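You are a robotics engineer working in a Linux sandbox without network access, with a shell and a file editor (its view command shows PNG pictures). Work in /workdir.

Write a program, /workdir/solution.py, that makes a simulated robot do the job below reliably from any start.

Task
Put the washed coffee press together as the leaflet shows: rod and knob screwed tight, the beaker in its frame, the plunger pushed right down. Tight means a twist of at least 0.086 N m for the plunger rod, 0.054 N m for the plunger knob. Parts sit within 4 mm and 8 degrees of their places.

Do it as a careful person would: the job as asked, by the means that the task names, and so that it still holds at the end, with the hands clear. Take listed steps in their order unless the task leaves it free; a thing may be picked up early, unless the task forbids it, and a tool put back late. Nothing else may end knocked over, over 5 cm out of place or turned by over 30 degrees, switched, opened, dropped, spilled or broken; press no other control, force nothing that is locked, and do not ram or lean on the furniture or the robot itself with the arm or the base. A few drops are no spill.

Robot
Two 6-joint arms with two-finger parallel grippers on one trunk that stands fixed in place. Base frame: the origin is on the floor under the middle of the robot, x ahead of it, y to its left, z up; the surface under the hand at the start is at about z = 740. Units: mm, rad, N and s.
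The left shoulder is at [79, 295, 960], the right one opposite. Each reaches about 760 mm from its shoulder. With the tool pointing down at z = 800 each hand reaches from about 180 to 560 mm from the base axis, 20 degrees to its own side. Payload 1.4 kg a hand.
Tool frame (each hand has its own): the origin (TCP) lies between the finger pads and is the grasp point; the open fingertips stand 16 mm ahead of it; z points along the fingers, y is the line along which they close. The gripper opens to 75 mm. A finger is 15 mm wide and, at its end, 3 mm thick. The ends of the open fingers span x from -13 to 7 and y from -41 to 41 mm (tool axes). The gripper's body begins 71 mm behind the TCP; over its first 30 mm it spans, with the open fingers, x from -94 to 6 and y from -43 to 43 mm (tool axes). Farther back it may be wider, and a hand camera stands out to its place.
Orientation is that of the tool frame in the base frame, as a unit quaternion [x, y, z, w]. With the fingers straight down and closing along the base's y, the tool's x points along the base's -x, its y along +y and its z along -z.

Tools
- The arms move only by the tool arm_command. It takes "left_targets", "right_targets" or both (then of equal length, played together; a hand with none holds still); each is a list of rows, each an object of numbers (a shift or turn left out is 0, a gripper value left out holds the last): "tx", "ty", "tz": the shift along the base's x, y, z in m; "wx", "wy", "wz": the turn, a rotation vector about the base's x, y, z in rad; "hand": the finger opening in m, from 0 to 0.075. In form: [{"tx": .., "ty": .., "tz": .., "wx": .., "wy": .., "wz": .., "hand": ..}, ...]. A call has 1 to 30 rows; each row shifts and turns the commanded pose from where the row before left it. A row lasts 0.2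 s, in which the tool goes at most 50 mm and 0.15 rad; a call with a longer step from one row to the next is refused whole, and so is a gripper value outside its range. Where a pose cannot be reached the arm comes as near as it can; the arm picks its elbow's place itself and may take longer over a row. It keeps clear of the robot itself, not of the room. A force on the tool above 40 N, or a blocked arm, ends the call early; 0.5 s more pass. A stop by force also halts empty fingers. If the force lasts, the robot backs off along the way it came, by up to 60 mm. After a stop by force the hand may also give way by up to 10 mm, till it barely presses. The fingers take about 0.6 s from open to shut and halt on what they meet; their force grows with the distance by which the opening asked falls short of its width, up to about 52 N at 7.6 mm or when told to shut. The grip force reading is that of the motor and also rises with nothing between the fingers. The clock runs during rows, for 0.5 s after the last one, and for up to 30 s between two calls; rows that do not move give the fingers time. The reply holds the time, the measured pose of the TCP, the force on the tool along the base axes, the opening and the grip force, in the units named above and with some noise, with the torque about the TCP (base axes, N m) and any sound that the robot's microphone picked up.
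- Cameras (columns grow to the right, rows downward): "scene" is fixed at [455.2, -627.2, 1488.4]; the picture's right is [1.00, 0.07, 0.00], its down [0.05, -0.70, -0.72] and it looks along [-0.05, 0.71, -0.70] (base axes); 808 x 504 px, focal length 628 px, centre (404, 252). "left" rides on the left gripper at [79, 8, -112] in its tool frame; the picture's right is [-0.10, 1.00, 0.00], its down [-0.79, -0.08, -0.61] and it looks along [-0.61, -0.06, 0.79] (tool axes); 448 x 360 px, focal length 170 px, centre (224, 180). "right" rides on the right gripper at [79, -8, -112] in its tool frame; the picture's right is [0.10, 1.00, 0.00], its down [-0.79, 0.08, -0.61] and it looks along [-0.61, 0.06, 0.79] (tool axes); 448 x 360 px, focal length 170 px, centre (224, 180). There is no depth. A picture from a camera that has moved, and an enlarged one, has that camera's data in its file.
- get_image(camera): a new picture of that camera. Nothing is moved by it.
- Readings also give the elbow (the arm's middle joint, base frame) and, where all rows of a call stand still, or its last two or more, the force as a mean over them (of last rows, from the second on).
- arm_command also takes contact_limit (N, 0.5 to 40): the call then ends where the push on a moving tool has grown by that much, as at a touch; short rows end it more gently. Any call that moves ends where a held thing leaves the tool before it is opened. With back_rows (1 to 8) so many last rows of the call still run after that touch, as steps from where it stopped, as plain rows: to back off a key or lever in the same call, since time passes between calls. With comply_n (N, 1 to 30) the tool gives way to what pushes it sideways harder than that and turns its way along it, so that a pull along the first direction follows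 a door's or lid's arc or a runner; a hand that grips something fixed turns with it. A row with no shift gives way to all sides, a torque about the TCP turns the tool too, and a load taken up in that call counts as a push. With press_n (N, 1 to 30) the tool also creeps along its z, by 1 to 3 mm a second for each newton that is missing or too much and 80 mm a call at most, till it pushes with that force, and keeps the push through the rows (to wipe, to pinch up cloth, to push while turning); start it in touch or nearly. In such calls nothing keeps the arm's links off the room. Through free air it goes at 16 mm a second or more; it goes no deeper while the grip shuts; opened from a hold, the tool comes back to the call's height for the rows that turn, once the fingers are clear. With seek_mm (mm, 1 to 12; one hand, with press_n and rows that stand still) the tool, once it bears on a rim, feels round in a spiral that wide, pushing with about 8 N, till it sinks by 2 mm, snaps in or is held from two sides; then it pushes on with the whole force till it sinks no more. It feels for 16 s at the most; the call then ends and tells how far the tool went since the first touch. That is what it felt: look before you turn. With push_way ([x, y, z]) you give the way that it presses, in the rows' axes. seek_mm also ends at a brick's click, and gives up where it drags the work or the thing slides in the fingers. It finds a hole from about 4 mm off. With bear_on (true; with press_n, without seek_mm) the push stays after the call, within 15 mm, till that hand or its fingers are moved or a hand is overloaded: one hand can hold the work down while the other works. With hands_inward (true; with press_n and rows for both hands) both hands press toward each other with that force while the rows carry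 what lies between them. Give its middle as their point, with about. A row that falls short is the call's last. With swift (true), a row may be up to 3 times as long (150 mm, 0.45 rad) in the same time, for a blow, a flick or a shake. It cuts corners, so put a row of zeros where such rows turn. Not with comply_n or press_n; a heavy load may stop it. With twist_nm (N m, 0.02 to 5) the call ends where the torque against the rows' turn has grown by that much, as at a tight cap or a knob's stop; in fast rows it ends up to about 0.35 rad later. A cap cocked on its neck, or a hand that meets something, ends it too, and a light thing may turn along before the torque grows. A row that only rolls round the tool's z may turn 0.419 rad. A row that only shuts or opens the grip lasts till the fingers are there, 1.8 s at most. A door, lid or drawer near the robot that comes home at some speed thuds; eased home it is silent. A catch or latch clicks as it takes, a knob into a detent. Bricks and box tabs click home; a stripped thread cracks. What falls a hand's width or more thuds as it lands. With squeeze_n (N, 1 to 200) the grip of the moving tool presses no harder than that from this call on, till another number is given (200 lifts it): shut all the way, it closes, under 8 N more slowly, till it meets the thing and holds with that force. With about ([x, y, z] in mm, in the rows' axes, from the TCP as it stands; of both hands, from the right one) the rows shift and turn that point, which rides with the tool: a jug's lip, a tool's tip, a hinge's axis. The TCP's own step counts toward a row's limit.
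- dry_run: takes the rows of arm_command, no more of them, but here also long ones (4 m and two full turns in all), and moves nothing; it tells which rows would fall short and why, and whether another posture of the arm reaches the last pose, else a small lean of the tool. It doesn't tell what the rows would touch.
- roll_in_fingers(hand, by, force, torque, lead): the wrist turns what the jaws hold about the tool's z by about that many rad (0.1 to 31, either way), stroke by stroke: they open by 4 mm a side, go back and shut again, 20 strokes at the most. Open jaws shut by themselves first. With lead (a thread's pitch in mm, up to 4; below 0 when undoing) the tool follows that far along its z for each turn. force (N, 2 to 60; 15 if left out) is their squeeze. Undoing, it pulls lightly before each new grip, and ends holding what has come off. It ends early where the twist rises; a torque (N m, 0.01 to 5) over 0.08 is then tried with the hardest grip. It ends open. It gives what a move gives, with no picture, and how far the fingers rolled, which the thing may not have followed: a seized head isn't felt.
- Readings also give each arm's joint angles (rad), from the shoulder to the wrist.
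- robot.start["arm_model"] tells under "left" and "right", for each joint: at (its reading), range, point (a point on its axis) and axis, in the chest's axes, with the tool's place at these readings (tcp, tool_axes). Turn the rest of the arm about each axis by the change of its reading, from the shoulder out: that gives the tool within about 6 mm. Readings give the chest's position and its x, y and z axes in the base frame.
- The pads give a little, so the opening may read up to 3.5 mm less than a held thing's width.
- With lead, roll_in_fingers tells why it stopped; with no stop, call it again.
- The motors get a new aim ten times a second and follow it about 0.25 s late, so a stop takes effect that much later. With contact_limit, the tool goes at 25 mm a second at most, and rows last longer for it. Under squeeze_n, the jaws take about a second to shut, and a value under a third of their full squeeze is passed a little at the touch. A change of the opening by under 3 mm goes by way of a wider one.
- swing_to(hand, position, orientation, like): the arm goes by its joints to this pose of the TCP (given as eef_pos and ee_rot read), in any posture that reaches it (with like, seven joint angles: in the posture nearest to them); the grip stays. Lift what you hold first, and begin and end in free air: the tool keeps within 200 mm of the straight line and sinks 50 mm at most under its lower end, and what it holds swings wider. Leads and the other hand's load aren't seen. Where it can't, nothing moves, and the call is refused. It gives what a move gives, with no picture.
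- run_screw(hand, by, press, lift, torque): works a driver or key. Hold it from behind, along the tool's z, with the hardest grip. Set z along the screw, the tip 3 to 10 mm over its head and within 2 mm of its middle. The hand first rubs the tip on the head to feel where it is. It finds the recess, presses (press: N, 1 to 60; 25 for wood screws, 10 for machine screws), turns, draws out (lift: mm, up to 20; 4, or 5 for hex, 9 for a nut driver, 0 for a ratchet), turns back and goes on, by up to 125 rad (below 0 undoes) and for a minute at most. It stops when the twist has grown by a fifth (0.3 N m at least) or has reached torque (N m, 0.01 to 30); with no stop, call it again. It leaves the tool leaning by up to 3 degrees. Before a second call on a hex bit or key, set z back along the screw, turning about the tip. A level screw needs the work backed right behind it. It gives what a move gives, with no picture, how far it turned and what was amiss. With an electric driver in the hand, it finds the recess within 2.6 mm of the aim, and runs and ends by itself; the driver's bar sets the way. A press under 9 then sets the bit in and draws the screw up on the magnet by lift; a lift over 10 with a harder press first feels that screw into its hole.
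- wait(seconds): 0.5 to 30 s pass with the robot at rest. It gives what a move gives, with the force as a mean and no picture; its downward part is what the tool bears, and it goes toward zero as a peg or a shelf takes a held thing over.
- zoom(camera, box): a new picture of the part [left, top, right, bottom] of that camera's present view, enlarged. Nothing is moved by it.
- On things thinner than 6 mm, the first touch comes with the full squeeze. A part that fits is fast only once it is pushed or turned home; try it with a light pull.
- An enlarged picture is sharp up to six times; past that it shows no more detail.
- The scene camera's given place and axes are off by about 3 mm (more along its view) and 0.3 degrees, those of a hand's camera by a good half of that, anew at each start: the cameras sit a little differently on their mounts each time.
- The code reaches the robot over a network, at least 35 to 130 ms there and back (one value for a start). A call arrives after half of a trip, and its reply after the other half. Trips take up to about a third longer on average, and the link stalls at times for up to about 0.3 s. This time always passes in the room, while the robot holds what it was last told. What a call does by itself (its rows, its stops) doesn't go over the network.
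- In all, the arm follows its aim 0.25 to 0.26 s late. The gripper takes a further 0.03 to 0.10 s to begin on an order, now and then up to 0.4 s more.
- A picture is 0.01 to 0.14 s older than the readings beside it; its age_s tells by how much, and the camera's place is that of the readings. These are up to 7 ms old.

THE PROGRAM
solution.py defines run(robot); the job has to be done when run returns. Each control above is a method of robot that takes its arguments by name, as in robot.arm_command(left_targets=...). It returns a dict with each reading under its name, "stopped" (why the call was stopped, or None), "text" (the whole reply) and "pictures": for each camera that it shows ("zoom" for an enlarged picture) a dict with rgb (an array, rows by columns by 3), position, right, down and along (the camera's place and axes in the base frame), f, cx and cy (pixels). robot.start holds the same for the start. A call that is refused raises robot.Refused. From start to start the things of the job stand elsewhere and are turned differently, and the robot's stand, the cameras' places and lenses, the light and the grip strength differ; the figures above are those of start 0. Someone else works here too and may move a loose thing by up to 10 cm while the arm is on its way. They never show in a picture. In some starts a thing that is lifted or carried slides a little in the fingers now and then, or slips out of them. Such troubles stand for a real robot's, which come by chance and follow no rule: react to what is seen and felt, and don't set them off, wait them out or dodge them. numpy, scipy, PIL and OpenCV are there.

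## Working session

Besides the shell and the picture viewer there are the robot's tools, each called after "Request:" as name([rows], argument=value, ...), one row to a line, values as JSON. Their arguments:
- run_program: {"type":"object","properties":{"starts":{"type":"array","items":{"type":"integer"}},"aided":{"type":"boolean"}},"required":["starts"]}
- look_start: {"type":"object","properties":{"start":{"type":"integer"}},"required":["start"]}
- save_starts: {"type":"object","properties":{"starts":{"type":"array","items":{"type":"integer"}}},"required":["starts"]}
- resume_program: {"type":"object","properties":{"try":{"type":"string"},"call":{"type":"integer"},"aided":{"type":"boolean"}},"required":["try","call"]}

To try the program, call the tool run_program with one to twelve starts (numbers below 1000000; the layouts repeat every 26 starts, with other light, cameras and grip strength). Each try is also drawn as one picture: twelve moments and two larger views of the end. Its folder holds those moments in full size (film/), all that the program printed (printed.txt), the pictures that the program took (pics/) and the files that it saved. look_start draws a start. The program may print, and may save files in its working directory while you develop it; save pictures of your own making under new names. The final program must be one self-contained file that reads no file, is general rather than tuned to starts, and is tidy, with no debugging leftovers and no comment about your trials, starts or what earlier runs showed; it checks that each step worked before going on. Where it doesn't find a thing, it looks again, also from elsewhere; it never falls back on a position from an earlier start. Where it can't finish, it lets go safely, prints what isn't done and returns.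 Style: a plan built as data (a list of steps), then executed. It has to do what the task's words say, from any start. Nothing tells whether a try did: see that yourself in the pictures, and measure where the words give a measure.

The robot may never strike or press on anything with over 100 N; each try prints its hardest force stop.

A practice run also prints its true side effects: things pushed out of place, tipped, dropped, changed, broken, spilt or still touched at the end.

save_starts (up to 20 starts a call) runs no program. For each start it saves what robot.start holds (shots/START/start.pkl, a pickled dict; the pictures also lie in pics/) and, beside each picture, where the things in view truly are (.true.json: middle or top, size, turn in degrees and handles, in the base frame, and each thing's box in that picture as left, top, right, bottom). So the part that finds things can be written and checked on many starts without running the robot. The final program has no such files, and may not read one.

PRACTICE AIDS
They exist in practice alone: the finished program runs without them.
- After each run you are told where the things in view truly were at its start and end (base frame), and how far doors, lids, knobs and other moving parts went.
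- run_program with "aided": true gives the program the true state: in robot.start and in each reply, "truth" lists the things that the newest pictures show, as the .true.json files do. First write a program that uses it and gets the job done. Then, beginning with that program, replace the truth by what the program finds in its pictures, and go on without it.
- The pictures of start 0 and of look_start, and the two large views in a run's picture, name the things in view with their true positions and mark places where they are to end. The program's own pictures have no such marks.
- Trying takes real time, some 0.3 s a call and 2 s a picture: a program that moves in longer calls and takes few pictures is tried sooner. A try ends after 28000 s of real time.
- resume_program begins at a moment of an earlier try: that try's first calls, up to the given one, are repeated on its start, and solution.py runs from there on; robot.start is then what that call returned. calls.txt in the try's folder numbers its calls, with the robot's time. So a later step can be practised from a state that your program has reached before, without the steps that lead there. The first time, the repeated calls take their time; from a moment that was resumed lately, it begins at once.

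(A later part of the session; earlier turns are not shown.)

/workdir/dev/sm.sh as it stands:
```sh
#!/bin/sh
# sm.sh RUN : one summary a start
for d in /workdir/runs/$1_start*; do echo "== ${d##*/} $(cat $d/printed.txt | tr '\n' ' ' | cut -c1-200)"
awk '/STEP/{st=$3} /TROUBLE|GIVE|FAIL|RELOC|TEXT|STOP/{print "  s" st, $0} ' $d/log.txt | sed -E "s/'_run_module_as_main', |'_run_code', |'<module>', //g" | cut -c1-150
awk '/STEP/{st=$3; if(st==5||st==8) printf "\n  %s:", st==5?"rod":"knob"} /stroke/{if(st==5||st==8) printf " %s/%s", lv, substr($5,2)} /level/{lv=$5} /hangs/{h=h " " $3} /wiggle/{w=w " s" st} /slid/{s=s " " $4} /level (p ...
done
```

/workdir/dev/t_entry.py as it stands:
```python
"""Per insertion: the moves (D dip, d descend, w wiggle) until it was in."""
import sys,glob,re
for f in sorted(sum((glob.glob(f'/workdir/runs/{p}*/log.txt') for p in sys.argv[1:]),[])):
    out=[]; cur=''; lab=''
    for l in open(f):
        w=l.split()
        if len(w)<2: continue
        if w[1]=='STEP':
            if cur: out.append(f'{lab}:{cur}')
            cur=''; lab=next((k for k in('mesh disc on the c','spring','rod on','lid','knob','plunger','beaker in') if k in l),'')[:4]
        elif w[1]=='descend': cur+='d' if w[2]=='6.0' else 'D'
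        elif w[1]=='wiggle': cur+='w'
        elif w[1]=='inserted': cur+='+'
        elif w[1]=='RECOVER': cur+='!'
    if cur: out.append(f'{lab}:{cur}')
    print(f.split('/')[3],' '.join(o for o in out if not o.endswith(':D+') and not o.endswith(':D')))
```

Request:
run_program(starts=[13,14,15,16,17,18,19,20,21,22,23,24])

```text
start 13: the program ran to its end; ended at 896 s after 553 calls; force stops 0; side effects: none; picture: runs/050_start13/film.png
truly, at the start (base frame, mm): cross plate middle [434.0, -78.0, 749.0], turned -26.0 degrees; mesh disc middle [435.0, 85.0, 759.0], turned -66.0 degrees; spring plate middle [521.0, 125.0, 760.0], turned -66.0 degrees; press lid middle [327.0, -82.0, 759.0], turned -127.0 degrees; glass beaker middle [401.0, -281.0, 799.0], turned 7.0 degrees; press frame middle [568.0, -168.0, 793.0], turned 56.0 degrees; plunger rod middle [594.0, 158.0, 822.0], turned -156.0 degrees; plunger knob middle [420.0, -197.0, 752.0], turned -16.0 degrees; pizza box right back ear middle [367.0, 510.0, 741.0], turned to 0.0 degrees (shut 90.0, open 0.0); pizza box right lid wing middle [376.0, 387.0, 741.0], turned to 0.0 degrees (shut 90.0, open 0.0); pizza box right side middle [367.0, 631.0, 741.0], turned to 0.0 degrees (shut 90.0, open 0.0); pizza box lid middle [485.0, 391.0, 741.0], turned to 0.0 degrees (shut 90.0, open 0.0); pizza box back wall middle [485.0, 509.0, 741.0], turned to -0.0 degrees (shut 90.0, open 0.0); pizza box lid flap middle [485.0, 277.0, 741.0], turned to 0.0 degrees (shut 90.0, open 0.0); pizza box middle [485.0, 631.0, 741.0], turned 180.0 degrees; pizza box left lid wing middle [594.0, 387.0, 741.0], turned to 0.0 degrees (shut 90.0, open 0.0)
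truly, at the end (base frame, mm): cross plate middle [538.0, -190.0, 758.0], turned -112.0 degrees; mesh disc middle [538.0, -190.0, 752.0], turned 165.0 degrees; spring plate middle [539.0, -190.0, 754.0], turned 68.0 degrees; press lid middle [539.0, -190.0, 871.0], turned 71.0 degrees; glass beaker middle [539.0, -190.0, 805.0], turned 77.0 degrees; press frame middle [556.0, -175.0, 793.0], turned 41.0 degrees; plunger rod middle [538.0, -190.0, 830.0], turned 29.0 degrees; plunger knob middle [538.0, -190.0, 909.0], turned -168.0 degrees; pizza box right lid wing middle [376.0, 387.0, 741.0], turned to 0.0 degrees (shut 90.0, open 0.0); pizza box lid flap middle [485.0, 277.0, 741.0], turned to 0.0 degrees (shut 90.0, open 0.0); pizza box lid middle [485.0, 391.0, 741.0], turned to 0.0 degrees (shut 90.0, open 0.0); pizza box right back ear middle [367.0, 510.0, 741.0], turned to 0.0 degrees (shut 90.0, open 0.0); tea towel middle [436.0, -507.0, 757.0]; drying board middle [508.0, 119.0, 749.0], turned -65.0 degrees; pizza box back wall middle [485.0, 509.0, 741.0], turned to -0.0 degrees (shut 90.0, open 0.0); pizza box left lid wing middle [594.0, 387.0, 741.0], turned to 0.0 degrees (shut 90.0, open 0.0)
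truly, parts that move: pizza box right back ear turns from 90 (shut) to 0 (open) degrees: 0 at the start, 0 to 0 on the way, 0 at the end; pizza box right lid wing turns from 90 (shut) to 0 (open) degrees: 0 at the start, 0 to 0 on the way, 0 at the end; pizza box right side turns from 90 (shut) to 0 (open) degrees: 0 at the start, 0 to 0 on the way, 0 at the end; pizza box lid turns from 90 (shut) to 0 (open) degrees: 0 at the start, 0 to 0 on the way, 0 at the end; pizza box back wall turns from 90 (shut) to 0 (open) degrees: -0 at the start, -0 to -0 on the way, -0 at the end; pizza box lid flap turns from 90 (shut) to 0 (open) degrees: 0 at the start, 0 to 0 on the way, 0 at the end; pizza box left lid wing turns from 90 (shut) to 0 (open) degrees: 0 at the start, 0 to 0 on the way, 0 at the end; pizza box left back ear turns from 90 (shut) to 0 (open) degrees: 0 at the start, 0 to 0 on the way, 0 at the end

start 14: the program ran to its end; ended at 997 s after 601 calls; force stops 0; side effects: none; picture: runs/050_start14/film.png
truly, at the start (base frame, mm): cross plate middle [341.0, -123.0, 749.0], turned -148.0 degrees; mesh disc middle [327.0, 145.0, 759.0], turned -72.0 degrees; spring plate middle [418.0, 174.0, 760.0], turned -72.0 degrees; press lid middle [411.0, -11.0, 759.0], turned -82.0 degrees; glass beaker middle [456.0, -233.0, 799.0], turned -143.0 degrees; press frame middle [549.0, -76.0, 793.0], turned 54.0 degrees; plunger rod middle [494.0, 199.0, 822.0], turned -162.0 degrees; plunger knob middle [299.0, -258.0, 752.0], turned 1.0 degrees; drying board middle [403.0, 170.0, 749.0], turned -72.0 degrees; pizza box lid flap middle [435.0, 328.0, 741.0], turned to 0.0 degrees (shut 90.0, open 0.0); pizza box right lid wing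 middle [326.0, 438.0, 741.0], turned to 0.0 degrees (shut 90.0, open 0.0)
truly, at the end (base frame, mm): cross plate middle [526.0, -96.0, 758.0], turned -179.0 degrees; mesh disc middle [527.0, -96.0, 752.0], turned -152.0 degrees; spring plate middle [527.0, -95.0, 754.0], turned -158.0 degrees; press lid middle [527.0, -96.0, 871.0], turned -154.0 degrees; glass beaker middle [527.0, -96.0, 805.0], turned -142.0 degrees; press frame middle [544.0, -80.0, 793.0], turned 44.0 degrees; plunger rod middle [526.0, -96.0, 830.0], turned 111.0 degrees; plunger knob middle [526.0, -96.0, 909.0], turned -53.0 degrees; pizza box lid flap middle [435.0, 328.0, 741.0], turned to 0.0 degrees (shut 90.0, open 0.0); drying board middle [403.0, 170.0, 749.0], turned -72.0 degrees; pizza box right lid wing middle [326.0, 438.0, 741.0], turned to 0.0 degrees (shut 90.0, open 0.0); tea towel middle [387.0, -457.0, 757.0]; pizza box lid middle [435.0, 441.0, 741.0], turned to 0.0 degrees (shut 90.0, open 0.0); pizza box right back ear middle [317.0, 560.0, 741.0], turned to 0.0 degrees (shut 90.0, open 0.0); pizza box left lid wing middle [544.0, 438.0, 741.0], turned to 0.0 degrees (shut 90.0, open 0.0); pizza box back wall middle [435.0, 559.0, 741.0], turned to -0.0 degrees (shut 90.0, open 0.0)
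truly, parts that move: pizza box lid flap turns from 90 (shut) to 0 (open) degrees: 0 at the start, 0 to 0 on the way, 0 at the end; pizza box right lid wing turns from 90 (shut) to 0 (open) degrees: 0 at the start, 0 to 0 on the way, 0 at the end; pizza box lid turns from 90 (shut) to 0 (open) degrees: 0 at the start, 0 to 0 on the way, 0 at the end; pizza box right back ear turns from 90 (shut) to 0 (open) degrees: 0 at the start, 0 to 0 on the way, 0 at the end; pizza box left lid wing turns from 90 (shut) to 0 (open) degrees: 0 at the start, 0 to 0 on the way, 0 at the end; pizza box back wall turns from 90 (shut) to 0 (open) degrees: -0 at the start, -0 to -0 on the way, -0 at the end

start 15: the program ran to its end; ended at 1298 s after 849 calls; force stops 0; side effects: none; picture: runs/050_start15/film.png
truly, at the start (base frame, mm): cross plate middle [610.0, -84.0, 749.0], turned 99.0 degrees; mesh disc middle [397.0, 75.0, 759.0], turned -108.0 degrees; spring plate middle [487.0, 46.0, 760.0], turned -108.0 degrees; press lid middle [448.0, -113.0, 759.0], turned -158.0 degrees; glass beaker middle [580.0, -298.0, 799.0], turned 88.0 degrees; press frame middle [390.0, -235.0, 793.0], turned 164.0 degrees; plunger rod middle [563.0, 22.0, 822.0], turned 162.0 degrees; plunger knob middle [451.0, -354.0, 752.0], turned -38.0 degrees; drying board middle [473.0, 51.0, 749.0], turned -108.0 degrees; pizza box lid flap middle [485.0, 227.0, 741.0], turned to 0.0 degrees (shut 90.0, open 0.0); pizza box right lid wing middle [376.0, 337.0, 741.0], turned to 0.0 degrees (shut 90.0, open 0.0); tea towel middle [436.0, -557.0, 757.0]; pizza box lid middle [485.0, 341.0, 741.0], turned to 0.0 degrees (shut 90.0, open 0.0)
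truly, at the end (base frame, mm): mesh disc middle [400.0, -248.0, 752.0], turned 154.0 degrees; spring plate middle [401.0, -247.0, 754.0], turned 142.0 degrees; press lid middle [401.0, -247.0, 871.0], turned 92.0 degrees; glass beaker middle [401.0, -248.0, 805.0], turned 46.0 degrees; press frame middle [383.0, -235.0, 793.0], turned 145.0 degrees; plunger rod middle [401.0, -248.0, 830.0], turned 40.0 degrees; plunger knob middle [401.0, -248.0, 909.0], turned -68.0 degrees; pizza box right lid wing middle [376.0, 337.0, 741.0], turned to 0.0 degrees (shut 90.0, open 0.0); pizza box right back ear middle [367.0, 460.0, 741.0], turned to 0.0 degrees (shut 90.0, open 0.0); pizza box lid middle [485.0, 341.0, 741.0], turned to 0.0 degrees (shut 90.0, open 0.0); pizza box lid flap middle [485.0, 227.0, 741.0], turned to 0.0 degrees (shut 90.0, open 0.0); pizza box back wall middle [485.0, 459.0, 741.0], turned to -0.0 degrees (shut 90.0, open 0.0); tea towel middle [436.0, -557.0, 757.0]; pizza box right side middle [367.0, 581.0, 741.0], turned to 0.0 degrees (shut 90.0, open 0.0); pizza box left lid wing middle [594.0, 337.0, 741.0], turned to 0.0 degrees (shut 90.0, open 0.0); drying board middle [473.0, 51.0, 749.0], turned -108.0 degrees
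truly, parts that move: pizza box lid flap turns from 90 (shut) to 0 (open) degrees: 0 at the start, 0 to 0 on the way, 0 at the end; pizza box right lid wing turns from 90 (shut) to 0 (open) degrees: 0 at the start, 0 to 0 on the way, 0 at the end; pizza box lid turns from 90 (shut) to 0 (open) degrees: 0 at the start, 0 to 0 on the way, 0 at the end; pizza box right back ear turns from 90 (shut) to 0 (open) degrees: 0 at the start, 0 to 0 on the way, 0 at the end; pizza box left lid wing turns from 90 (shut) to 0 (open) degrees: 0 at the start, 0 to 0 on the way, 0 at the end; pizza box back wall turns from 90 (shut) to 0 (open) degrees: -0 at the start, -0 to -0 on the way, -0 at the end; pizza box right side turns from 90 (shut) to 0 (open) degrees: 0 at the start, 0 to 0 on the way, 0 at the end; pizza box left back ear turns from 90 (shut) to 0 (open) degrees: 0 at the start, 0 to 0 on the way, 0 at the end

start 16: the program ran to its end; ended at 997 s after 595 calls; force stops 0; side effects: none; picture: runs/050_start16/film.png
truly, at the start (base frame, mm): cross plate middle [453.0, -60.0, 749.0], turned -67.0 degrees; mesh disc middle [460.0, 73.0, 759.0], turned -82.0 degrees; spring plate middle [554.0, 86.0, 760.0], turned -82.0 degrees; press lid middle [455.0, -205.0, 759.0], turned -103.0 degrees; glass beaker middle [482.0, -343.0, 799.0], turned 71.0 degrees; press frame middle [596.0, -78.0, 793.0], turned 158.0 degrees; plunger rod middle [633.0, 97.0, 822.0], turned -172.0 degrees; plunger knob middle [405.0, -293.0, 752.0], turned -100.0 degrees; drying board middle [539.0, 84.0, 749.0], turned -82.0 degrees; pizza box lid flap middle [485.0, 277.0, 741.0], turned to 0.0 degrees (shut 90.0, open 0.0); pizza box right lid wing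 middle [376.0, 387.0, 741.0], turned to 0.0 degrees (shut 90.0, open 0.0)
truly, at the end (base frame, mm): mesh disc middle [606.0, -97.0, 752.0], turned 41.0 degrees; spring plate middle [607.0, -98.0, 754.0], turned 28.0 degrees; press lid middle [606.0, -96.0, 871.0], turned 72.0 degrees; glass beaker middle [606.0, -96.0, 805.0], turned 76.0 degrees; press frame middle [591.0, -80.0, 793.0], turned 132.0 degrees; plunger rod middle [606.0, -97.0, 830.0], turned -69.0 degrees; plunger knob middle [606.0, -97.0, 909.0], turned 106.0 degrees; pizza box right lid wing middle [376.0, 387.0, 741.0], turned to 0.0 degrees (shut 90.0, open 0.0); pizza box lid flap middle [485.0, 277.0, 741.0], turned to 0.0 degrees (shut 90.0, open 0.0); pizza box lid middle [485.0, 391.0, 741.0], turned to 0.0 degrees (shut 90.0, open 0.0); pizza box right back ear middle [367.0, 510.0, 741.0], turned to 0.0 degrees (shut 90.0, open 0.0); tea towel middle [436.0, -507.0, 757.0]; pizza box back wall middle [485.0, 509.0, 741.0], turned to -0.0 degrees (shut 90.0, open 0.0); pizza box left lid wing middle [594.0, 387.0, 741.0], turned to 0.0 degrees (shut 90.0, open 0.0); drying board middle [539.0, 84.0, 749.0], turned -82.0 degrees
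truly, parts that move: pizza box lid flap turns from 90 (shut) to 0 (open) degrees: 0 at the start, 0 to 0 on the way, 0 at the end; pizza box right lid wing turns from 90 (shut) to 0 (open) degrees: 0 at the start, 0 to 0 on the way, 0 at the end; pizza box lid turns from 90 (shut) to 0 (open) degrees: 0 at the start, 0 to 0 on the way, 0 at the end; pizza box right back ear turns from 90 (shut) to 0 (open) degrees: 0 at the start, 0 to 0 on the way, 0 at the end; pizza box back wall turns from 90 (shut) to 0 (open) degrees: -0 at the start, -0 to -0 on the way, -0 at the end; pizza box left lid wing turns from 90 (shut) to 0 (open) degrees: 0 at the start, 0 to 0 on the way, 0 at the end; pizza box right side turns from 90 (shut) to 0 (open) degrees: 0 at the start, 0 to 0 on the way, 0 at the end; pizza box left back ear turns from 90 (shut) to 0 (open) degrees: 0 at the start, 0 to 0 on the way, 0 at the end

start 17: the program ran to its end; ended at 1018 s after 604 calls; force stops 0; side effects: none; picture: runs/050_start17/film.png
truly, at the start (base frame, mm): cross plate middle [331.0, -75.0, 749.0], turned -109.0 degrees; mesh disc middle [316.0, 132.0, 759.0], turned -81.0 degrees; spring plate middle [409.0, 147.0, 760.0], turned -81.0 degrees; press lid middle [305.0, -237.0, 759.0], turned -92.0 degrees; glass beaker middle [518.0, -227.0, 799.0], turned -125.0 degrees; press frame middle [527.0, -31.0, 793.0], turned -173.0 degrees; plunger rod middle [488.0, 160.0, 822.0], turned -171.0 degrees; plunger knob middle [363.0, -151.0, 752.0], turned 153.0 degrees; drying board middle [394.0, 145.0, 749.0], turned -81.0 degrees; pizza box lid flap middle [435.0, 327.0, 741.0], turned to 0.0 degrees (shut 90.0, open 0.0); pizza box right lid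 wing middle [326.0, 437.0, 741.0], turned to 0.0 degrees (shut 90.0, open 0.0)
truly, at the end (base frame, mm): cross plate middle [537.0, -33.0, 758.0], turned 39.0 degrees; mesh disc middle [537.0, -33.0, 752.0], turned 19.0 degrees; spring plate middle [537.0, -34.0, 754.0], turned 9.0 degrees; press lid middle [537.0, -33.0, 871.0], turned -167.0 degrees; glass beaker middle [537.0, -33.0, 805.0], turned -123.0 degrees; press frame middle [516.0, -31.0, 793.0], turned 176.0 degrees; plunger rod middle [537.0, -33.0, 830.0], turned -91.0 degrees; plunger knob middle [537.0, -33.0, 909.0], turned 155.0 degrees; pizza box right lid wing middle [326.0, 437.0, 741.0], turned to 0.0 degrees (shut 90.0, open 0.0); pizza box lid flap middle [435.0, 327.0, 741.0], turned to 0.0 degrees (shut 90.0, open 0.0); tea towel middle [386.0, -457.0, 757.0]; drying board middle [394.0, 145.0, 749.0], turned -81.0 degrees; pizza box lid middle [435.0, 441.0, 741.0], turned to 0.0 degrees (shut 90.0, open 0.0); pizza box left lid wing middle [544.0, 437.0, 741.0], turned to 0.0 degrees (shut 90.0, open 0.0); pizza box back wall middle [435.0, 559.0, 741.0], turned to -0.0 degrees (shut 90.0, open 0.0)
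truly, parts that move: pizza box lid flap turns from 90 (shut) to 0 (open) degrees: 0 at the start, 0 to 0 on the way, 0 at the end; pizza box right lid wing turns from 90 (shut) to 0 (open) degrees: 0 at the start, 0 to 0 on the way, 0 at the end; pizza box lid turns from 90 (shut) to 0 (open) degrees: 0 at the start, 0 to 0 on the way, 0 at the end; pizza box left lid wing turns from 90 (shut) to 0 (open) degrees: 0 at the start, 0 to 0 on the way, 0 at the end; pizza box back wall turns from 90 (shut) to 0 (open) degrees: -0 at the start, -0 to -0 on the way, -0 at the end; pizza box right back ear turns from 90 (shut) to 0 (open) degrees: 0 at the start, 0 to 0 on the way, 0 at the end; pizza box left back ear turns from 90 (shut) to 0 (open) degrees: 0 at the start, 0 to 0 on the way, 0 at the end

start 18: the program ran to its end; ended at 1073 s after 600 calls; force stops 0; side effects: none; picture: runs/050_start18/film.png
truly, at the start (base frame, mm): cross plate middle [398.0, -83.0, 749.0], turned -110.0 degrees; mesh disc middle [464.0, 131.0, 759.0], turned -105.0 degrees; spring plate middle [556.0, 107.0, 760.0], turned -105.0 degrees; press lid middle [412.0, -193.0, 759.0], turned 44.0 degrees; glass beaker middle [536.0, -265.0, 799.0], turned 66.0 degrees; press frame middle [589.0, -115.0, 793.0], turned 131.0 degrees; plunger rod middle [633.0, 87.0, 822.0], turned 165.0 degrees; plunger knob middle [447.0, -280.0, 752.0], turned -93.0 degrees; pizza box right back ear middle [417.0, 510.0, 741.0], turned to 0.0 degrees (shut 90.0, open 0.0); pizza box right lid wing middle [426.0, 387.0, 741.0], turned to 0.0 degrees (shut 90.0, open 0.0); pizza box right side middle [417.0, 631.0, 741.0], turned to 0.0 degrees (shut 90.0, open 0.0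); pizza box lid middle [535.0, 391.0, 741.0], turned to 0.0 degrees (shut 90.0, open 0.0); pizza box back wall middle [535.0, 509.0, 741.0], turned to -0.0 degrees (shut 90.0, open 0.0); pizza box lid flap middle [535.0, 277.0, 741.0], turned to 0.0 degrees (shut 90.0, open 0.0); pizza box middle [535.0, 631.0, 741.0], turned 180.0 degrees; drying board middle [541.0, 111.0, 749.0], turned -105.0 degrees
truly, at the end (base frame, mm): cross plate middle [599.0, -128.0, 758.0], turned 44.0 degrees; mesh disc middle [599.0, -129.0, 752.0], turned 20.0 degrees; spring plate middle [600.0, -129.0, 754.0], turned 17.0 degrees; press lid middle [599.0, -128.0, 871.0], turned 33.0 degrees; glass beaker middle [599.0, -129.0, 805.0], turned 75.0 degrees; press frame middle [586.0, -112.0, 793.0], turned 128.0 degrees; plunger rod middle [599.0, -128.0, 830.0], turned -85.0 degrees; plunger knob middle [599.0, -128.0, 909.0], turned -94.0 degrees; pizza box right lid wing middle [426.0, 387.0, 741.0], turned to 0.0 degrees (shut 90.0, open 0.0); pizza box right back ear middle [417.0, 510.0, 741.0], turned to 0.0 degrees (shut 90.0, open 0.0); pizza box lid flap middle [535.0, 277.0, 741.0], turned to 0.0 degrees (shut 90.0, open 0.0); pizza box lid middle [535.0, 391.0, 741.0], turned to 0.0 degrees (shut 90.0, open 0.0); tea towel middle [486.0, -507.0, 757.0]; drying board middle [541.0, 111.0, 749.0], turned -104.0 degrees; pizza box back wall middle [535.0, 509.0, 741.0], turned to -0.0 degrees (shut 90.0, open 0.0)
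truly, parts that move: pizza box right back ear turns from 90 (shut) to 0 (open) degrees: 0 at the start, 0 to 0 on the way, 0 at the end; pizza box right lid wing turns from 90 (shut) to 0 (open) degrees: 0 at the start, 0 to 0 on the way, 0 at the end; pizza box right side turns from 90 (shut) to 0 (open) degrees: 0 at the start, 0 to 0 on the way, 0 at the end; pizza box lid turns from 90 (shut) to 0 (open) degrees: 0 at the start, 0 to 0 on the way, 0 at the end; pizza box back wall turns from 90 (shut) to 0 (open) degrees: -0 at the start, -0 to -0 on the way, -0 at the end; pizza box lid flap turns from 90 (shut) to 0 (open) degrees: 0 at the start, 0 to 0 on the way, 0 at the end; pizza box left lid wing turns from 90 (shut) to 0 (open) degrees: 0 at the start, 0 to 0 on the way, 0 at the end; pizza box left back ear turns from 90 (shut) to 0 (open) degrees: 0 at the start, 0 to 0 on the way, 0 at the end

start 19: the program ran to its end; ended at 873 s after 554 calls; force stops 0; side effects: none; picture: runs/050_start19/film.png
truly, at the start (base frame, mm): cross plate middle [301.0, -58.0, 749.0], turned 83.0 degrees; mesh disc middle [385.0, 156.0, 759.0], turned -112.0 degrees; spring plate middle [473.0, 121.0, 760.0], turned -112.0 degrees; press lid middle [292.0, -164.0, 759.0], turned -172.0 degrees; glass beaker middle [460.0, -272.0, 799.0], turned 111.0 degrees; press frame middle [480.0, -44.0, 793.0], turned 102.0 degrees; plunger rod middle [547.0, 91.0, 822.0], turned 158.0 degrees; plunger knob middle [393.0, -198.0, 752.0], turned 83.0 degrees; pizza box right back ear middle [317.0, 510.0, 741.0], turned to 0.0 degrees (shut 90.0, open 0.0); pizza box right lid wing middle [326.0, 387.0, 741.0], turned to 0.0 degrees (shut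 90.0, open 0.0); pizza box lid middle [435.0, 391.0, 741.0], turned to 0.0 degrees (shut 90.0, open 0.0); pizza box back wall middle [435.0, 509.0, 741.0], turned to -0.0 degrees (shut 90.0, open 0.0); pizza box right side middle [317.0, 631.0, 741.0], turned to 0.0 degrees (shut 90.0, open 0.0); pizza box lid flap middle [435.0, 277.0, 741.0], turned to 0.0 degrees (shut 90.0, open 0.0); pizza box middle [435.0, 631.0, 741.0], turned 180.0 degrees; pizza box left lid wing middle [544.0, 387.0, 741.0], turned to 0.0 degrees (shut 90.0, open 0.0)
truly, at the end (base frame, mm): mesh disc middle [472.0, -71.0, 752.0], turned -105.0 degrees; spring plate middle [471.0, -71.0, 754.0], turned -89.0 degrees; press lid middle [472.0, -71.0, 871.0], turned 39.0 degrees; glass beaker middle [472.0, -71.0, 805.0], turned -150.0 degrees; press frame middle [477.0, -48.0, 793.0], turned 77.0 degrees; plunger rod middle [472.0, -71.0, 830.0], turned 152.0 degrees; plunger knob middle [472.0, -71.0, 909.0], turned -72.0 degrees; pizza box right lid wing middle [326.0, 387.0, 741.0], turned to 0.0 degrees (shut 90.0, open 0.0); pizza box lid flap middle [435.0, 277.0, 741.0], turned to 0.0 degrees (shut 90.0, open 0.0); pizza box lid middle [435.0, 391.0, 741.0], turned to 0.0 degrees (shut 90.0, open 0.0); pizza box right back ear middle [317.0, 510.0, 741.0], turned to 0.0 degrees (shut 90.0, open 0.0); tea towel middle [386.0, -507.0, 757.0]; drying board middle [459.0, 126.0, 749.0], turned -112.0 degrees; pizza box back wall middle [435.0, 509.0, 741.0], turned to -0.0 degrees (shut 90.0, open 0.0); pizza box left lid wing middle [544.0, 387.0, 741.0], turned to 0.0 degrees (shut 90.0, open 0.0); pizza box right side middle [317.0, 631.0, 741.0], turned to 0.0 degrees (shut 90.0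, open 0.0)
truly, parts that move: pizza box right back ear turns from 90 (shut) to 0 (open) degrees: 0 at the start, 0 to 0 on the way, 0 at the end; pizza box right lid wing turns from 90 (shut) to 0 (open) degrees: 0 at the start, 0 to 0 on the way, 0 at the end; pizza box lid turns from 90 (shut) to 0 (open) degrees: 0 at the start, 0 to 0 on the way, 0 at the end; pizza box back wall turns from 90 (shut) to 0 (open) degrees: -0 at the start, -0 to -0 on the way, -0 at the end; pizza box right side turns from 90 (shut) to 0 (open) degrees: 0 at the start, 0 to 0 on the way, 0 at the end; pizza box lid flap turns from 90 (shut) to 0 (open) degrees: 0 at the start, 0 to 0 on the way, 0 at the end; pizza box left lid wing turns from 90 (shut) to 0 (open) degrees: 0 at the start, 0 to 0 on the way, 0 at the end; pizza box left back ear turns from 90 (shut) to 0 (open) degrees: 0 at the start, 0 to 0 on the way, 0 at the end

start 20: the program ran to its end; ended at 968 s after 610 calls; force stops 0; side effects: none; picture: runs/050_start20/film.png
truly, at the start (base frame, mm): cross plate middle [279.0, -203.0, 749.0], turned 7.0 degrees; mesh disc middle [309.0, 137.0, 759.0], turned -93.0 degrees; spring plate middle [404.0, 131.0, 760.0], turned -93.0 degrees; press lid middle [269.0, -106.0, 759.0], turned 52.0 degrees; glass beaker middle [389.0, -218.0, 799.0], turned -2.0 degrees; press frame middle [484.0, -41.0, 793.0], turned -95.0 degrees; plunger rod middle [484.0, 126.0, 822.0], turned 177.0 degrees; plunger knob middle [366.0, -75.0, 752.0], turned -117.0 degrees; drying board middle [389.0, 132.0, 749.0], turned -93.0 degrees; pizza box lid flap middle [385.0, 327.0, 741.0], turned to 0.0 degrees (shut 90.0, open 0.0); tea towel middle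 [336.0, -457.0, 757.0]; leaflet middle [666.0, -70.0, 873.0], turned -91.0 degrees; pizza box right lid wing middle [276.0, 437.0, 741.0], turned to 0.0 degrees (shut 90.0, open 0.0); pizza box lid middle [385.0, 441.0, 741.0], turned to 0.0 degrees (shut 90.0, open 0.0)
truly, at the end (base frame, mm): cross plate middle [473.0, -14.0, 758.0], turned -51.0 degrees; mesh disc middle [473.0, -13.0, 752.0], turned 166.0 degrees; spring plate middle [474.0, -13.0, 754.0], turned 159.0 degrees; press lid middle [473.0, -13.0, 871.0], turned -40.0 degrees; glass beaker middle [474.0, -14.0, 805.0], turned 6.0 degrees; press frame middle [482.0, -35.0, 793.0], turned -70.0 degrees; plunger rod middle [473.0, -14.0, 830.0], turned 59.0 degrees; plunger knob middle [473.0, -14.0, 909.0], turned 169.0 degrees; pizza box lid flap middle [385.0, 327.0, 741.0], turned to 0.0 degrees (shut 90.0, open 0.0); tea towel middle [336.0, -457.0, 757.0]; pizza box right lid wing middle [276.0, 437.0, 741.0], turned to 0.0 degrees (shut 90.0, open 0.0); pizza box lid middle [385.0, 441.0, 741.0], turned to 0.0 degrees (shut 90.0, open 0.0); drying board middle [389.0, 132.0, 749.0], turned -93.0 degrees; pizza box left lid wing middle [494.0, 437.0, 741.0], turned to 0.0 degrees (shut 90.0, open 0.0); pizza box right back ear middle [267.0, 560.0, 741.0], turned to 0.0 degrees (shut 90.0, open 0.0); pizza box back wall middle [385.0, 559.0, 741.0], turned to -0.0 degrees (shut 90.0, open 0.0)
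truly, parts that move: pizza box lid flap turns from 90 (shut) to 0 (open) degrees: 0 at the start, 0 to 0 on the way, 0 at the end; pizza box right lid wing turns from 90 (shut) to 0 (open) degrees: 0 at the start, 0 to 0 on the way, 0 at the end; pizza box lid turns from 90 (shut) to 0 (open) degrees: 0 at the start, 0 to 0 on the way, 0 at the end; pizza box left lid wing turns from 90 (shut) to 0 (open) degrees: 0 at the start, 0 to 0 on the way, 0 at the end; pizza box right back ear turns from 90 (shut) to 0 (open) degrees: 0 at the start, 0 to 0 on the way, 0 at the end; pizza box back wall turns from 90 (shut) to 0 (open) degrees: -0 at the start, -0 to -0 on the way, -0 at the end

start 21: the program ran to its end; ended at 819 s after 486 calls; force stops 0; side effects: none; picture: runs/050_start21/film.png
truly, at the start (base frame, mm): cross plate middle [342.0, 54.0, 749.0], turned -158.0 degrees; mesh disc middle [325.0, 233.0, 759.0], turned -112.0 degrees; spring plate middle [413.0, 197.0, 760.0], turned -112.0 degrees; press lid middle [335.0, -55.0, 759.0], turned -28.0 degrees; glass beaker middle [478.0, -91.0, 799.0], turned -162.0 degrees; press frame middle [501.0, 38.0, 793.0], turned -89.0 degrees; plunger rod middle [488.0, 168.0, 822.0], turned 158.0 degrees; plunger knob middle [334.0, -153.0, 752.0], turned 175.0 degrees; drying board middle [399.0, 203.0, 749.0], turned -112.0 degrees; pizza box lid flap middle [435.0, 427.0, 741.0], turned to 0.0 degrees (shut 90.0, open 0.0); tea towel middle [386.0, -357.0, 757.0]
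truly, at the end (base frame, mm): cross plate middle [492.0, 62.0, 758.0], turned 23.0 degrees; mesh disc middle [491.0, 61.0, 752.0], turned 26.0 degrees; spring plate middle [492.0, 62.0, 754.0], turned 35.0 degrees; press lid middle [491.0, 62.0, 871.0], turned -35.0 degrees; glass beaker middle [492.0, 62.0, 805.0], turned -146.0 degrees; press frame middle [500.0, 42.0, 793.0], turned -67.0 degrees; plunger rod middle [492.0, 62.0, 830.0], turned -69.0 degrees; plunger knob middle [492.0, 62.0, 909.0], turned 168.0 degrees; tea towel middle [386.0, -357.0, 757.0]; drying board middle [399.0, 203.0, 749.0], turned -112.0 degrees; pizza box lid flap middle [435.0, 427.0, 741.0], turned to 0.0 degrees (shut 90.0, open 0.0); pizza box right lid wing middle [326.0, 537.0, 741.0], turned to 0.0 degrees (shut 90.0, open 0.0); pizza box lid middle [435.0, 541.0, 741.0], turned to 0.0 degrees (shut 90.0, open 0.0); yellow napkin middle [627.0, -361.0, 755.0]
truly, parts that move: pizza box lid flap turns from 90 (shut) to 0 (open) degrees: 0 at the start, 0 to 0 on the way, 0 at the end; pizza box right lid wing turns from 90 (shut) to 0 (open) degrees: 0 at the start, 0 to 0 on the way, 0 at the end; pizza box lid turns from 90 (shut) to 0 (open) degrees: 0 at the start, 0 to 0 on the way, 0 at the end; pizza box left lid wing turns from 90 (shut) to 0 (open) degrees: 0 at the start, 0 to 0 on the way, 0 at the end; pizza box right back ear turns from 90 (shut) to 0 (open) degrees: 0 at the start, 0 to 0 on the way, 0 at the end

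start 22: the program ran to its end; ended at 1169 s after 722 calls; force stops 0; side effects: none; picture: runs/050_start22/film.png
truly, at the start (base frame, mm): cross plate middle [511.0, -278.0, 749.0], turned 156.0 degrees; mesh disc middle [396.0, 148.0, 759.0], turned -121.0 degrees; spring plate middle [477.0, 99.0, 760.0], turned -121.0 degrees; press lid middle [419.0, -176.0, 759.0], turned -27.0 degrees; glass beaker middle [645.0, -300.0, 799.0], turned 151.0 degrees; press frame middle [524.0, -93.0, 793.0], turned -94.0 degrees; plunger rod middle [546.0, 58.0, 822.0], turned 149.0 degrees; plunger knob middle [332.0, -282.0, 752.0], turned -38.0 degrees; pizza box right lid wing middle [376.0, 387.0, 741.0], turned to 0.0 degrees (shut 90.0, open 0.0); pizza box right back ear middle [367.0, 510.0, 741.0], turned to 0.0 degrees (shut 90.0, open 0.0); pizza box lid middle [485.0, 391.0, 741.0], turned to 0.0 degrees (shut 90.0, open 0.0); pizza box back wall middle [485.0, 509.0, 741.0], turned to -0.0 degrees (shut 90.0, open 0.0); pizza box right side middle [367.0, 631.0, 741.0], turned to 0.0 degrees (shut 90.0, open 0.0); pizza box lid flap middle [485.0, 277.0, 741.0], turned to 0.0 degrees (shut 90.0, open 0.0); pizza box middle [485.0, 631.0, 741.0], turned 180.0 degrees; tea towel middle [436.0, -507.0, 757.0]
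truly, at the end (base frame, mm): mesh disc middle [521.0, -62.0, 752.0], turned -177.0 degrees; spring plate middle [520.0, -61.0, 754.0], turned 155.0 degrees; press lid middle [521.0, -61.0, 871.0], turned 156.0 degrees; glass beaker middle [521.0, -61.0, 805.0], turned -156.0 degrees; press frame middle [522.0, -84.0, 793.0], turned -88.0 degrees; plunger rod middle [521.0, -61.0, 830.0], turned 38.0 degrees; plunger knob middle [521.0, -61.0, 909.0], turned 121.0 degrees; pizza box right lid wing middle [376.0, 387.0, 741.0], turned to 0.0 degrees (shut 90.0, open 0.0); pizza box lid flap middle [485.0, 277.0, 741.0], turned to 0.0 degrees (shut 90.0, open 0.0); pizza box right back ear middle [367.0, 510.0, 741.0], turned to 0.0 degrees (shut 90.0, open 0.0); pizza box lid middle [485.0, 391.0, 741.0], turned to 0.0 degrees (shut 90.0, open 0.0); tea towel middle [436.0, -507.0, 757.0]; drying board middle [464.0, 107.0, 749.0], turned -121.0 degrees; pizza box back wall middle [485.0, 509.0, 741.0], turned to -0.0 degrees (shut 90.0, open 0.0); pizza box left lid wing middle [594.0, 387.0, 741.0], turned to 0.0 degrees (shut 90.0, open 0.0); pizza box right side middle [367.0, 631.0, 741.0], turned to 0.0 degrees (shut 90.0, open 0.0)
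truly, parts that move: pizza box right lid wing turns from 90 (shut) to 0 (open) degrees: 0 at the start, 0 to 0 on the way, 0 at the end; pizza box right back ear turns from 90 (shut) to 0 (open) degrees: 0 at the start, 0 to 0 on the way, 0 at the end; pizza box lid turns from 90 (shut) to 0 (open) degrees: 0 at the start, 0 to 0 on the way, 0 at the end; pizza box back wall turns from 90 (shut) to 0 (open) degrees: -0 at the start, -0 to -0 on the way, -0 at the end; pizza box right side turns from 90 (shut) to 0 (open) degrees: 0 at the start, 0 to 0 on the way, 0 at the end; pizza box lid flap turns from 90 (shut) to 0 (open) degrees: 0 at the start, 0 to 0 on the way, 0 at the end; pizza box left lid wing turns from 90 (shut) to 0 (open) degrees: 0 at the start, 0 to 0 on the way, 0 at the end; pizza box left back ear turns from 90 (shut) to 0 (open) degrees: 0 at the start, 0 to 0 on the way, 0 at the end

start 23: the program ran to its end; ended at 909 s after 552 calls; force stops 0; side effects: none; picture: runs/050_start23/film.png
truly, at the start (base frame, mm): cross plate middle [475.0, 116.0, 749.0], turned 72.0 degrees; mesh disc middle [487.0, 250.0, 759.0], turned -76.0 degrees; spring plate middle [579.0, 272.0, 760.0], turned -76.0 degrees; press lid middle [396.0, -24.0, 759.0], turned -78.0 degrees; glass beaker middle [492.0, -152.0, 799.0], turned 75.0 degrees; press frame middle [619.0, 44.0, 793.0], turned -26.0 degrees; plunger rod middle [657.0, 291.0, 822.0], turned -166.0 degrees; plunger knob middle [496.0, 40.0, 752.0], turned 145.0 degrees; pizza box right lid wing middle [426.0, 537.0, 741.0], turned to 0.0 degrees (shut 90.0, open 0.0); pizza box right back ear middle [418.0, 660.0, 741.0], turned to 0.0 degrees (shut 90.0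, open 0.0); pizza box lid middle [535.0, 541.0, 741.0], turned to 0.0 degrees (shut 90.0, open 0.0); pizza box lid flap middle [535.0, 427.0, 741.0], turned to 0.0 degrees (shut 90.0, open 0.0); pizza box right side middle [417.0, 781.0, 741.0], turned to 0.0 degrees (shut 90.0, open 0.0); pizza box back wall middle [535.0, 659.0, 741.0], turned to -0.0 degrees (shut 90.0, open 0.0); tea towel middle [486.0, -357.0, 757.0]
truly, at the end (base frame, mm): cross plate middle [591.0, 58.0, 758.0], turned 91.0 degrees; mesh disc middle [591.0, 58.0, 752.0], turned -118.0 degrees; press lid middle [591.0, 58.0, 871.0], turned 122.0 degrees; glass beaker middle [592.0, 58.0, 805.0], turned 101.0 degrees; press frame middle [611.0, 48.0, 793.0], turned -25.0 degrees; plunger rod middle [591.0, 58.0, 830.0], turned 159.0 degrees; plunger knob middle [591.0, 58.0, 909.0], turned -6.0 degrees; tea towel middle [486.0, -357.0, 757.0]; drying board middle [565.0, 269.0, 749.0], turned -76.0 degrees; pizza box right lid wing middle [426.0, 537.0, 741.0], turned to 0.0 degrees (shut 90.0, open 0.0); pizza box lid flap middle [535.0, 427.0, 741.0], turned to 0.0 degrees (shut 90.0, open 0.0)
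truly, parts that move: pizza box right lid wing turns from 90 (shut) to 0 (open) degrees: 0 at the start, 0 to 0 on the way, 0 at the end; pizza box right back ear turns from 90 (shut) to 0 (open) degrees: 0 at the start, 0 to 0 on the way, 0 at the end; pizza box lid turns from 90 (shut) to 0 (open) degrees: 0 at the start, 0 to 0 on the way, 0 at the end; pizza box lid flap turns from 90 (shut) to 0 (open) degrees: 0 at the start, 0 to 0 on the way, 0 at the end; pizza box right side turns from 90 (shut) to 0 (open) degrees: 0 at the start, 0 to 0 on the way, 0 at the end; pizza box back wall turns from 90 (shut) to 0 (open) degrees: -0 at the start, -0 to -0 on the way, -0 at the end; pizza box left lid wing turns from 90 (shut) to 0 (open) degrees: 0 at the start, 0 to 0 on the way, 0 at the end; pizza box left back ear turns from 90 (shut) to 0 (open) degrees: 0 at the start, 0 to 0 on the way, 0 at the end

start 24: the program ran to its end; ended at 1907 s after 1090 calls; force stops 0; side effects: press cross on the floor; press mesh on the floor; press spiral on the floor; press rod on the floor; press lid on the floor; press knob on the floor; picture: runs/050_start24/film.png
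truly, at the start (base frame, mm): cross plate middle [602.0, 92.0, 749.0], turned -77.0 degrees; mesh disc middle [288.0, 135.0, 759.0], turned -44.0 degrees; spring plate middle [354.0, 203.0, 760.0], turned -44.0 degrees; press lid middle [484.0, -197.0, 759.0], turned 171.0 degrees; glass beaker middle [592.0, -112.0, 799.0], turned 62.0 degrees; press frame middle [427.0, 37.0, 793.0], turned -15.0 degrees; plunger rod middle [410.0, 260.0, 822.0], turned -134.0 degrees; plunger knob middle [346.0, -23.0, 752.0], turned 127.0 degrees; drying board middle [344.0, 192.0, 749.0], turned -44.0 degrees; pizza box lid flap middle [182.0, 292.0, 741.0], turned to 0.0 degrees (shut 90.0, open 0.0); pizza box left lid wing middle [181.0, 447.0, 741.0], turned to 0.0 degrees (shut 90.0, open 0.0); pizza box lid middle [101.0, 372.0, 741.0], turned to 0.0 degrees (shut 90.0, open 0.0); leaflet middle [632.0, 301.0, 873.0], turned -41.0 degrees; pizza box left back ear middle [101.0, 539.0, 741.0], turned to 0.0 degrees (shut 90.0, open 0.0)
truly, at the end (base frame, mm): cross plate middle [59.0, -441.0, 29.0], turned 78.0 degrees; mesh disc middle [52.0, -440.0, 30.0], turned -110.0 degrees; spring plate middle [55.0, -440.0, 29.0], turned 84.0 degrees; press lid middle [172.0, -466.0, 34.0], turned 83.0 degrees; glass beaker middle [561.0, -124.0, 799.0], turned 85.0 degrees; press frame middle [427.0, 37.0, 793.0], turned -15.0 degrees; plunger rod middle [129.0, -457.0, 31.0], turned 70.0 degrees; plunger knob middle [206.0, -474.0, 33.0], turned -97.0 degrees; pizza box lid flap middle [182.0, 292.0, 741.0], turned to 0.0 degrees (shut 90.0, open 0.0); drying board middle [343.0, 191.0, 749.0], turned -44.0 degrees; pizza box left lid wing middle [181.0, 447.0, 741.0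], turned to 0.0 degrees (shut 90.0, open 0.0); pizza box lid middle [101.0, 372.0, 741.0], turned to 0.0 degrees (shut 90.0, open 0.0); leaflet middle [632.0, 301.0, 873.0], turned -41.0 degrees; pizza box left back ear middle [101.0, 539.0, 741.0], turned to 0.0 degrees (shut 90.0, open 0.0)
truly, parts that move: pizza box lid flap turns from 90 (shut) to 0 (open) degrees: 0 at the start, 0 to 0 on the way, 0 at the end; pizza box left lid wing turns from 90 (shut) to 0 (open) degrees: 0 at the start, 0 to 0 on the way, 0 at the end; pizza box lid turns from 90 (shut) to 0 (open) degrees: 0 at the start, 0 to 0 on the way, 0 at the end; pizza box left back ear turns from 90 (shut) to 0 (open) degrees: 0 at the start, 0 to 0 on the way, 0 at the end
[1089] step 11 the plunger is not where it was
```

```bash
cd /workdir; dev/sm.sh 050 | grep -v -E '^  (rod|knob):' | cut -c1-170; python3 dev/t_entry.py 050
```

```text
== 050_start13 
  hangs True True | wiggle | slid slide 49.1 3.3 -1.3 | levels 2.5 3.3 12.7 1.5 5.0
== 050_start14 
  s7 [361] TROUBLE the knob has not caught the thread ['start_thread']
  hangs True False False True | wiggle | slid slide 51.2 3.2 7.9 | levels 2.2 3.2 13.7 1.2 3.1
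== 050_start15 
  s10 [682] TROUBLE the plunger does not go onto the beaker ['sink_plunger', 'insert']
  hangs True True | wiggle s10 s10 s10 s10 s10 | slid slide 48.6 -0.9 10.8 | levels 2.9 3.2 12.8 1.7 4.4
== 050_start16 
  s1 [64] RELOCATE cross plate
  hangs True True | wiggle | slid slide 52.2 1.8 6.3 | levels 2.4 3.2 12.3 1.9 3.8
== 050_start17 
  hangs True True | wiggle | slid slide 48.2 1.5 7.5 | levels 4.5 3.2 12.9 1.3 4.9
== 050_start18 
  s6 [317] RELOCATE lid
  s7 [388] TROUBLE the knob has not caught the thread ['start_thread']
  hangs True False False True | wiggle | slid slide 46.9 1.8 7.2 | levels 2.5 3.3 12.5 3.0 3.1 5.3
== 050_start19 
  hangs True True | wiggle | slid slide 45.6 1.7 8.5 | levels 2.7 3.2 14.7 12.7 1.4 5.0
== 050_start20 
  hangs True True | wiggle | slid slide 48.7 2.2 3.8 | levels 2.8 3.2 11.7 0.4 4.9
== 050_start21 
  hangs True True | wiggle | slid slide 48.1 -0.0 8.0 | levels 2.1 3.3 13.1 1.4 4.9
== 050_start22 
  s2 [83] RELOCATE mesh disc
  s4 [175] RELOCATE rod
  s11 [634] RELOCATE beaker
  s11 [657] TROUBLE lost sight of the frame ['seat_beaker', 'stack', 'insert', '<lambda>', 'dip', 'align', 'watch']
  hangs True True | wiggle | slid slide 49.0 2.6 4.5 | levels 2.9 2.9 15.6 13.1 1.5 5.9
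== 050_start23 
  hangs True True | wiggle | slid slide 46.2 3.6 4.5 | levels 2.3 3.2 12.7 1.9 5.6
== 050_start24 [1089] step 11 the plunger is not where it was 
  s11 [623] TROUBLE the beaker is out of the hand ['seat_beaker', 'stack', 'insert', '<lambda>', 'dip', 'align', 'watch', 'check_hold']
  s11 [637] STOP stopped in row 15 (right hand): the held thing left the tool; the commanded pose is now the measured one
  s11 [637]   TEXT heard: thud, thud
  s11 [638]   TEXT heard: thud
  s11 [638] TROUBLE the left arm stopped in row 15 (right hand): the held thing left the tool; the commanded pose is now the measured one ['put_back',
  s11 [646] TROUBLE the plunger is out of the hand ['seat_beaker', 'sink_plunger', 'insert', '<lambda>', 'dip', 'align', 'watch', 'check_hold']
  s11 [734] RELOCATE plunger
  s11 [735] TROUBLE the plunger is not where it was ['seat_beaker', 'sink_plunger', 'insert', 'present', 'pick', 'relocate']
  s11 [824] RELOCATE plunger
  s11 [825] TROUBLE the plunger is not where it was ['seat_beaker', 'sink_plunger', 'insert', 'present', 'pick', 'relocate']
  s11 [914] RELOCATE plunger
  s11 [915] TROUBLE the plunger is not where it was ['seat_beaker', 'sink_plunger', 'insert', 'present', 'pick', 'relocate']
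  s11 [1003] RELOCATE plunger
  s11 [1004] TROUBLE the plunger is not where it was ['seat_beaker', 'sink_plunger', 'insert', 'present', 'pick', 'relocate']
  s11 [1089] GIVE UP the plunger is not where it was
  hangs True True | wiggle s10 | slid slide 48.9 0.2 | levels 3.4 3.2 18.0 12.7 0.8
050_start13 
050_start14 knob:D!D plun:Dd+
050_start15 plun:DdDdwDdwDdwDdwDdw!DdD+ beak:DdD+
050_start16 
050_start17 
050_start18 knob:D!D
050_start19 
050_start20 
050_start21 
050_start22 lid:DdD+ beak:!D+
050_start23 
050_start24 plun:DdDdw+ beak:!!!!!!
```

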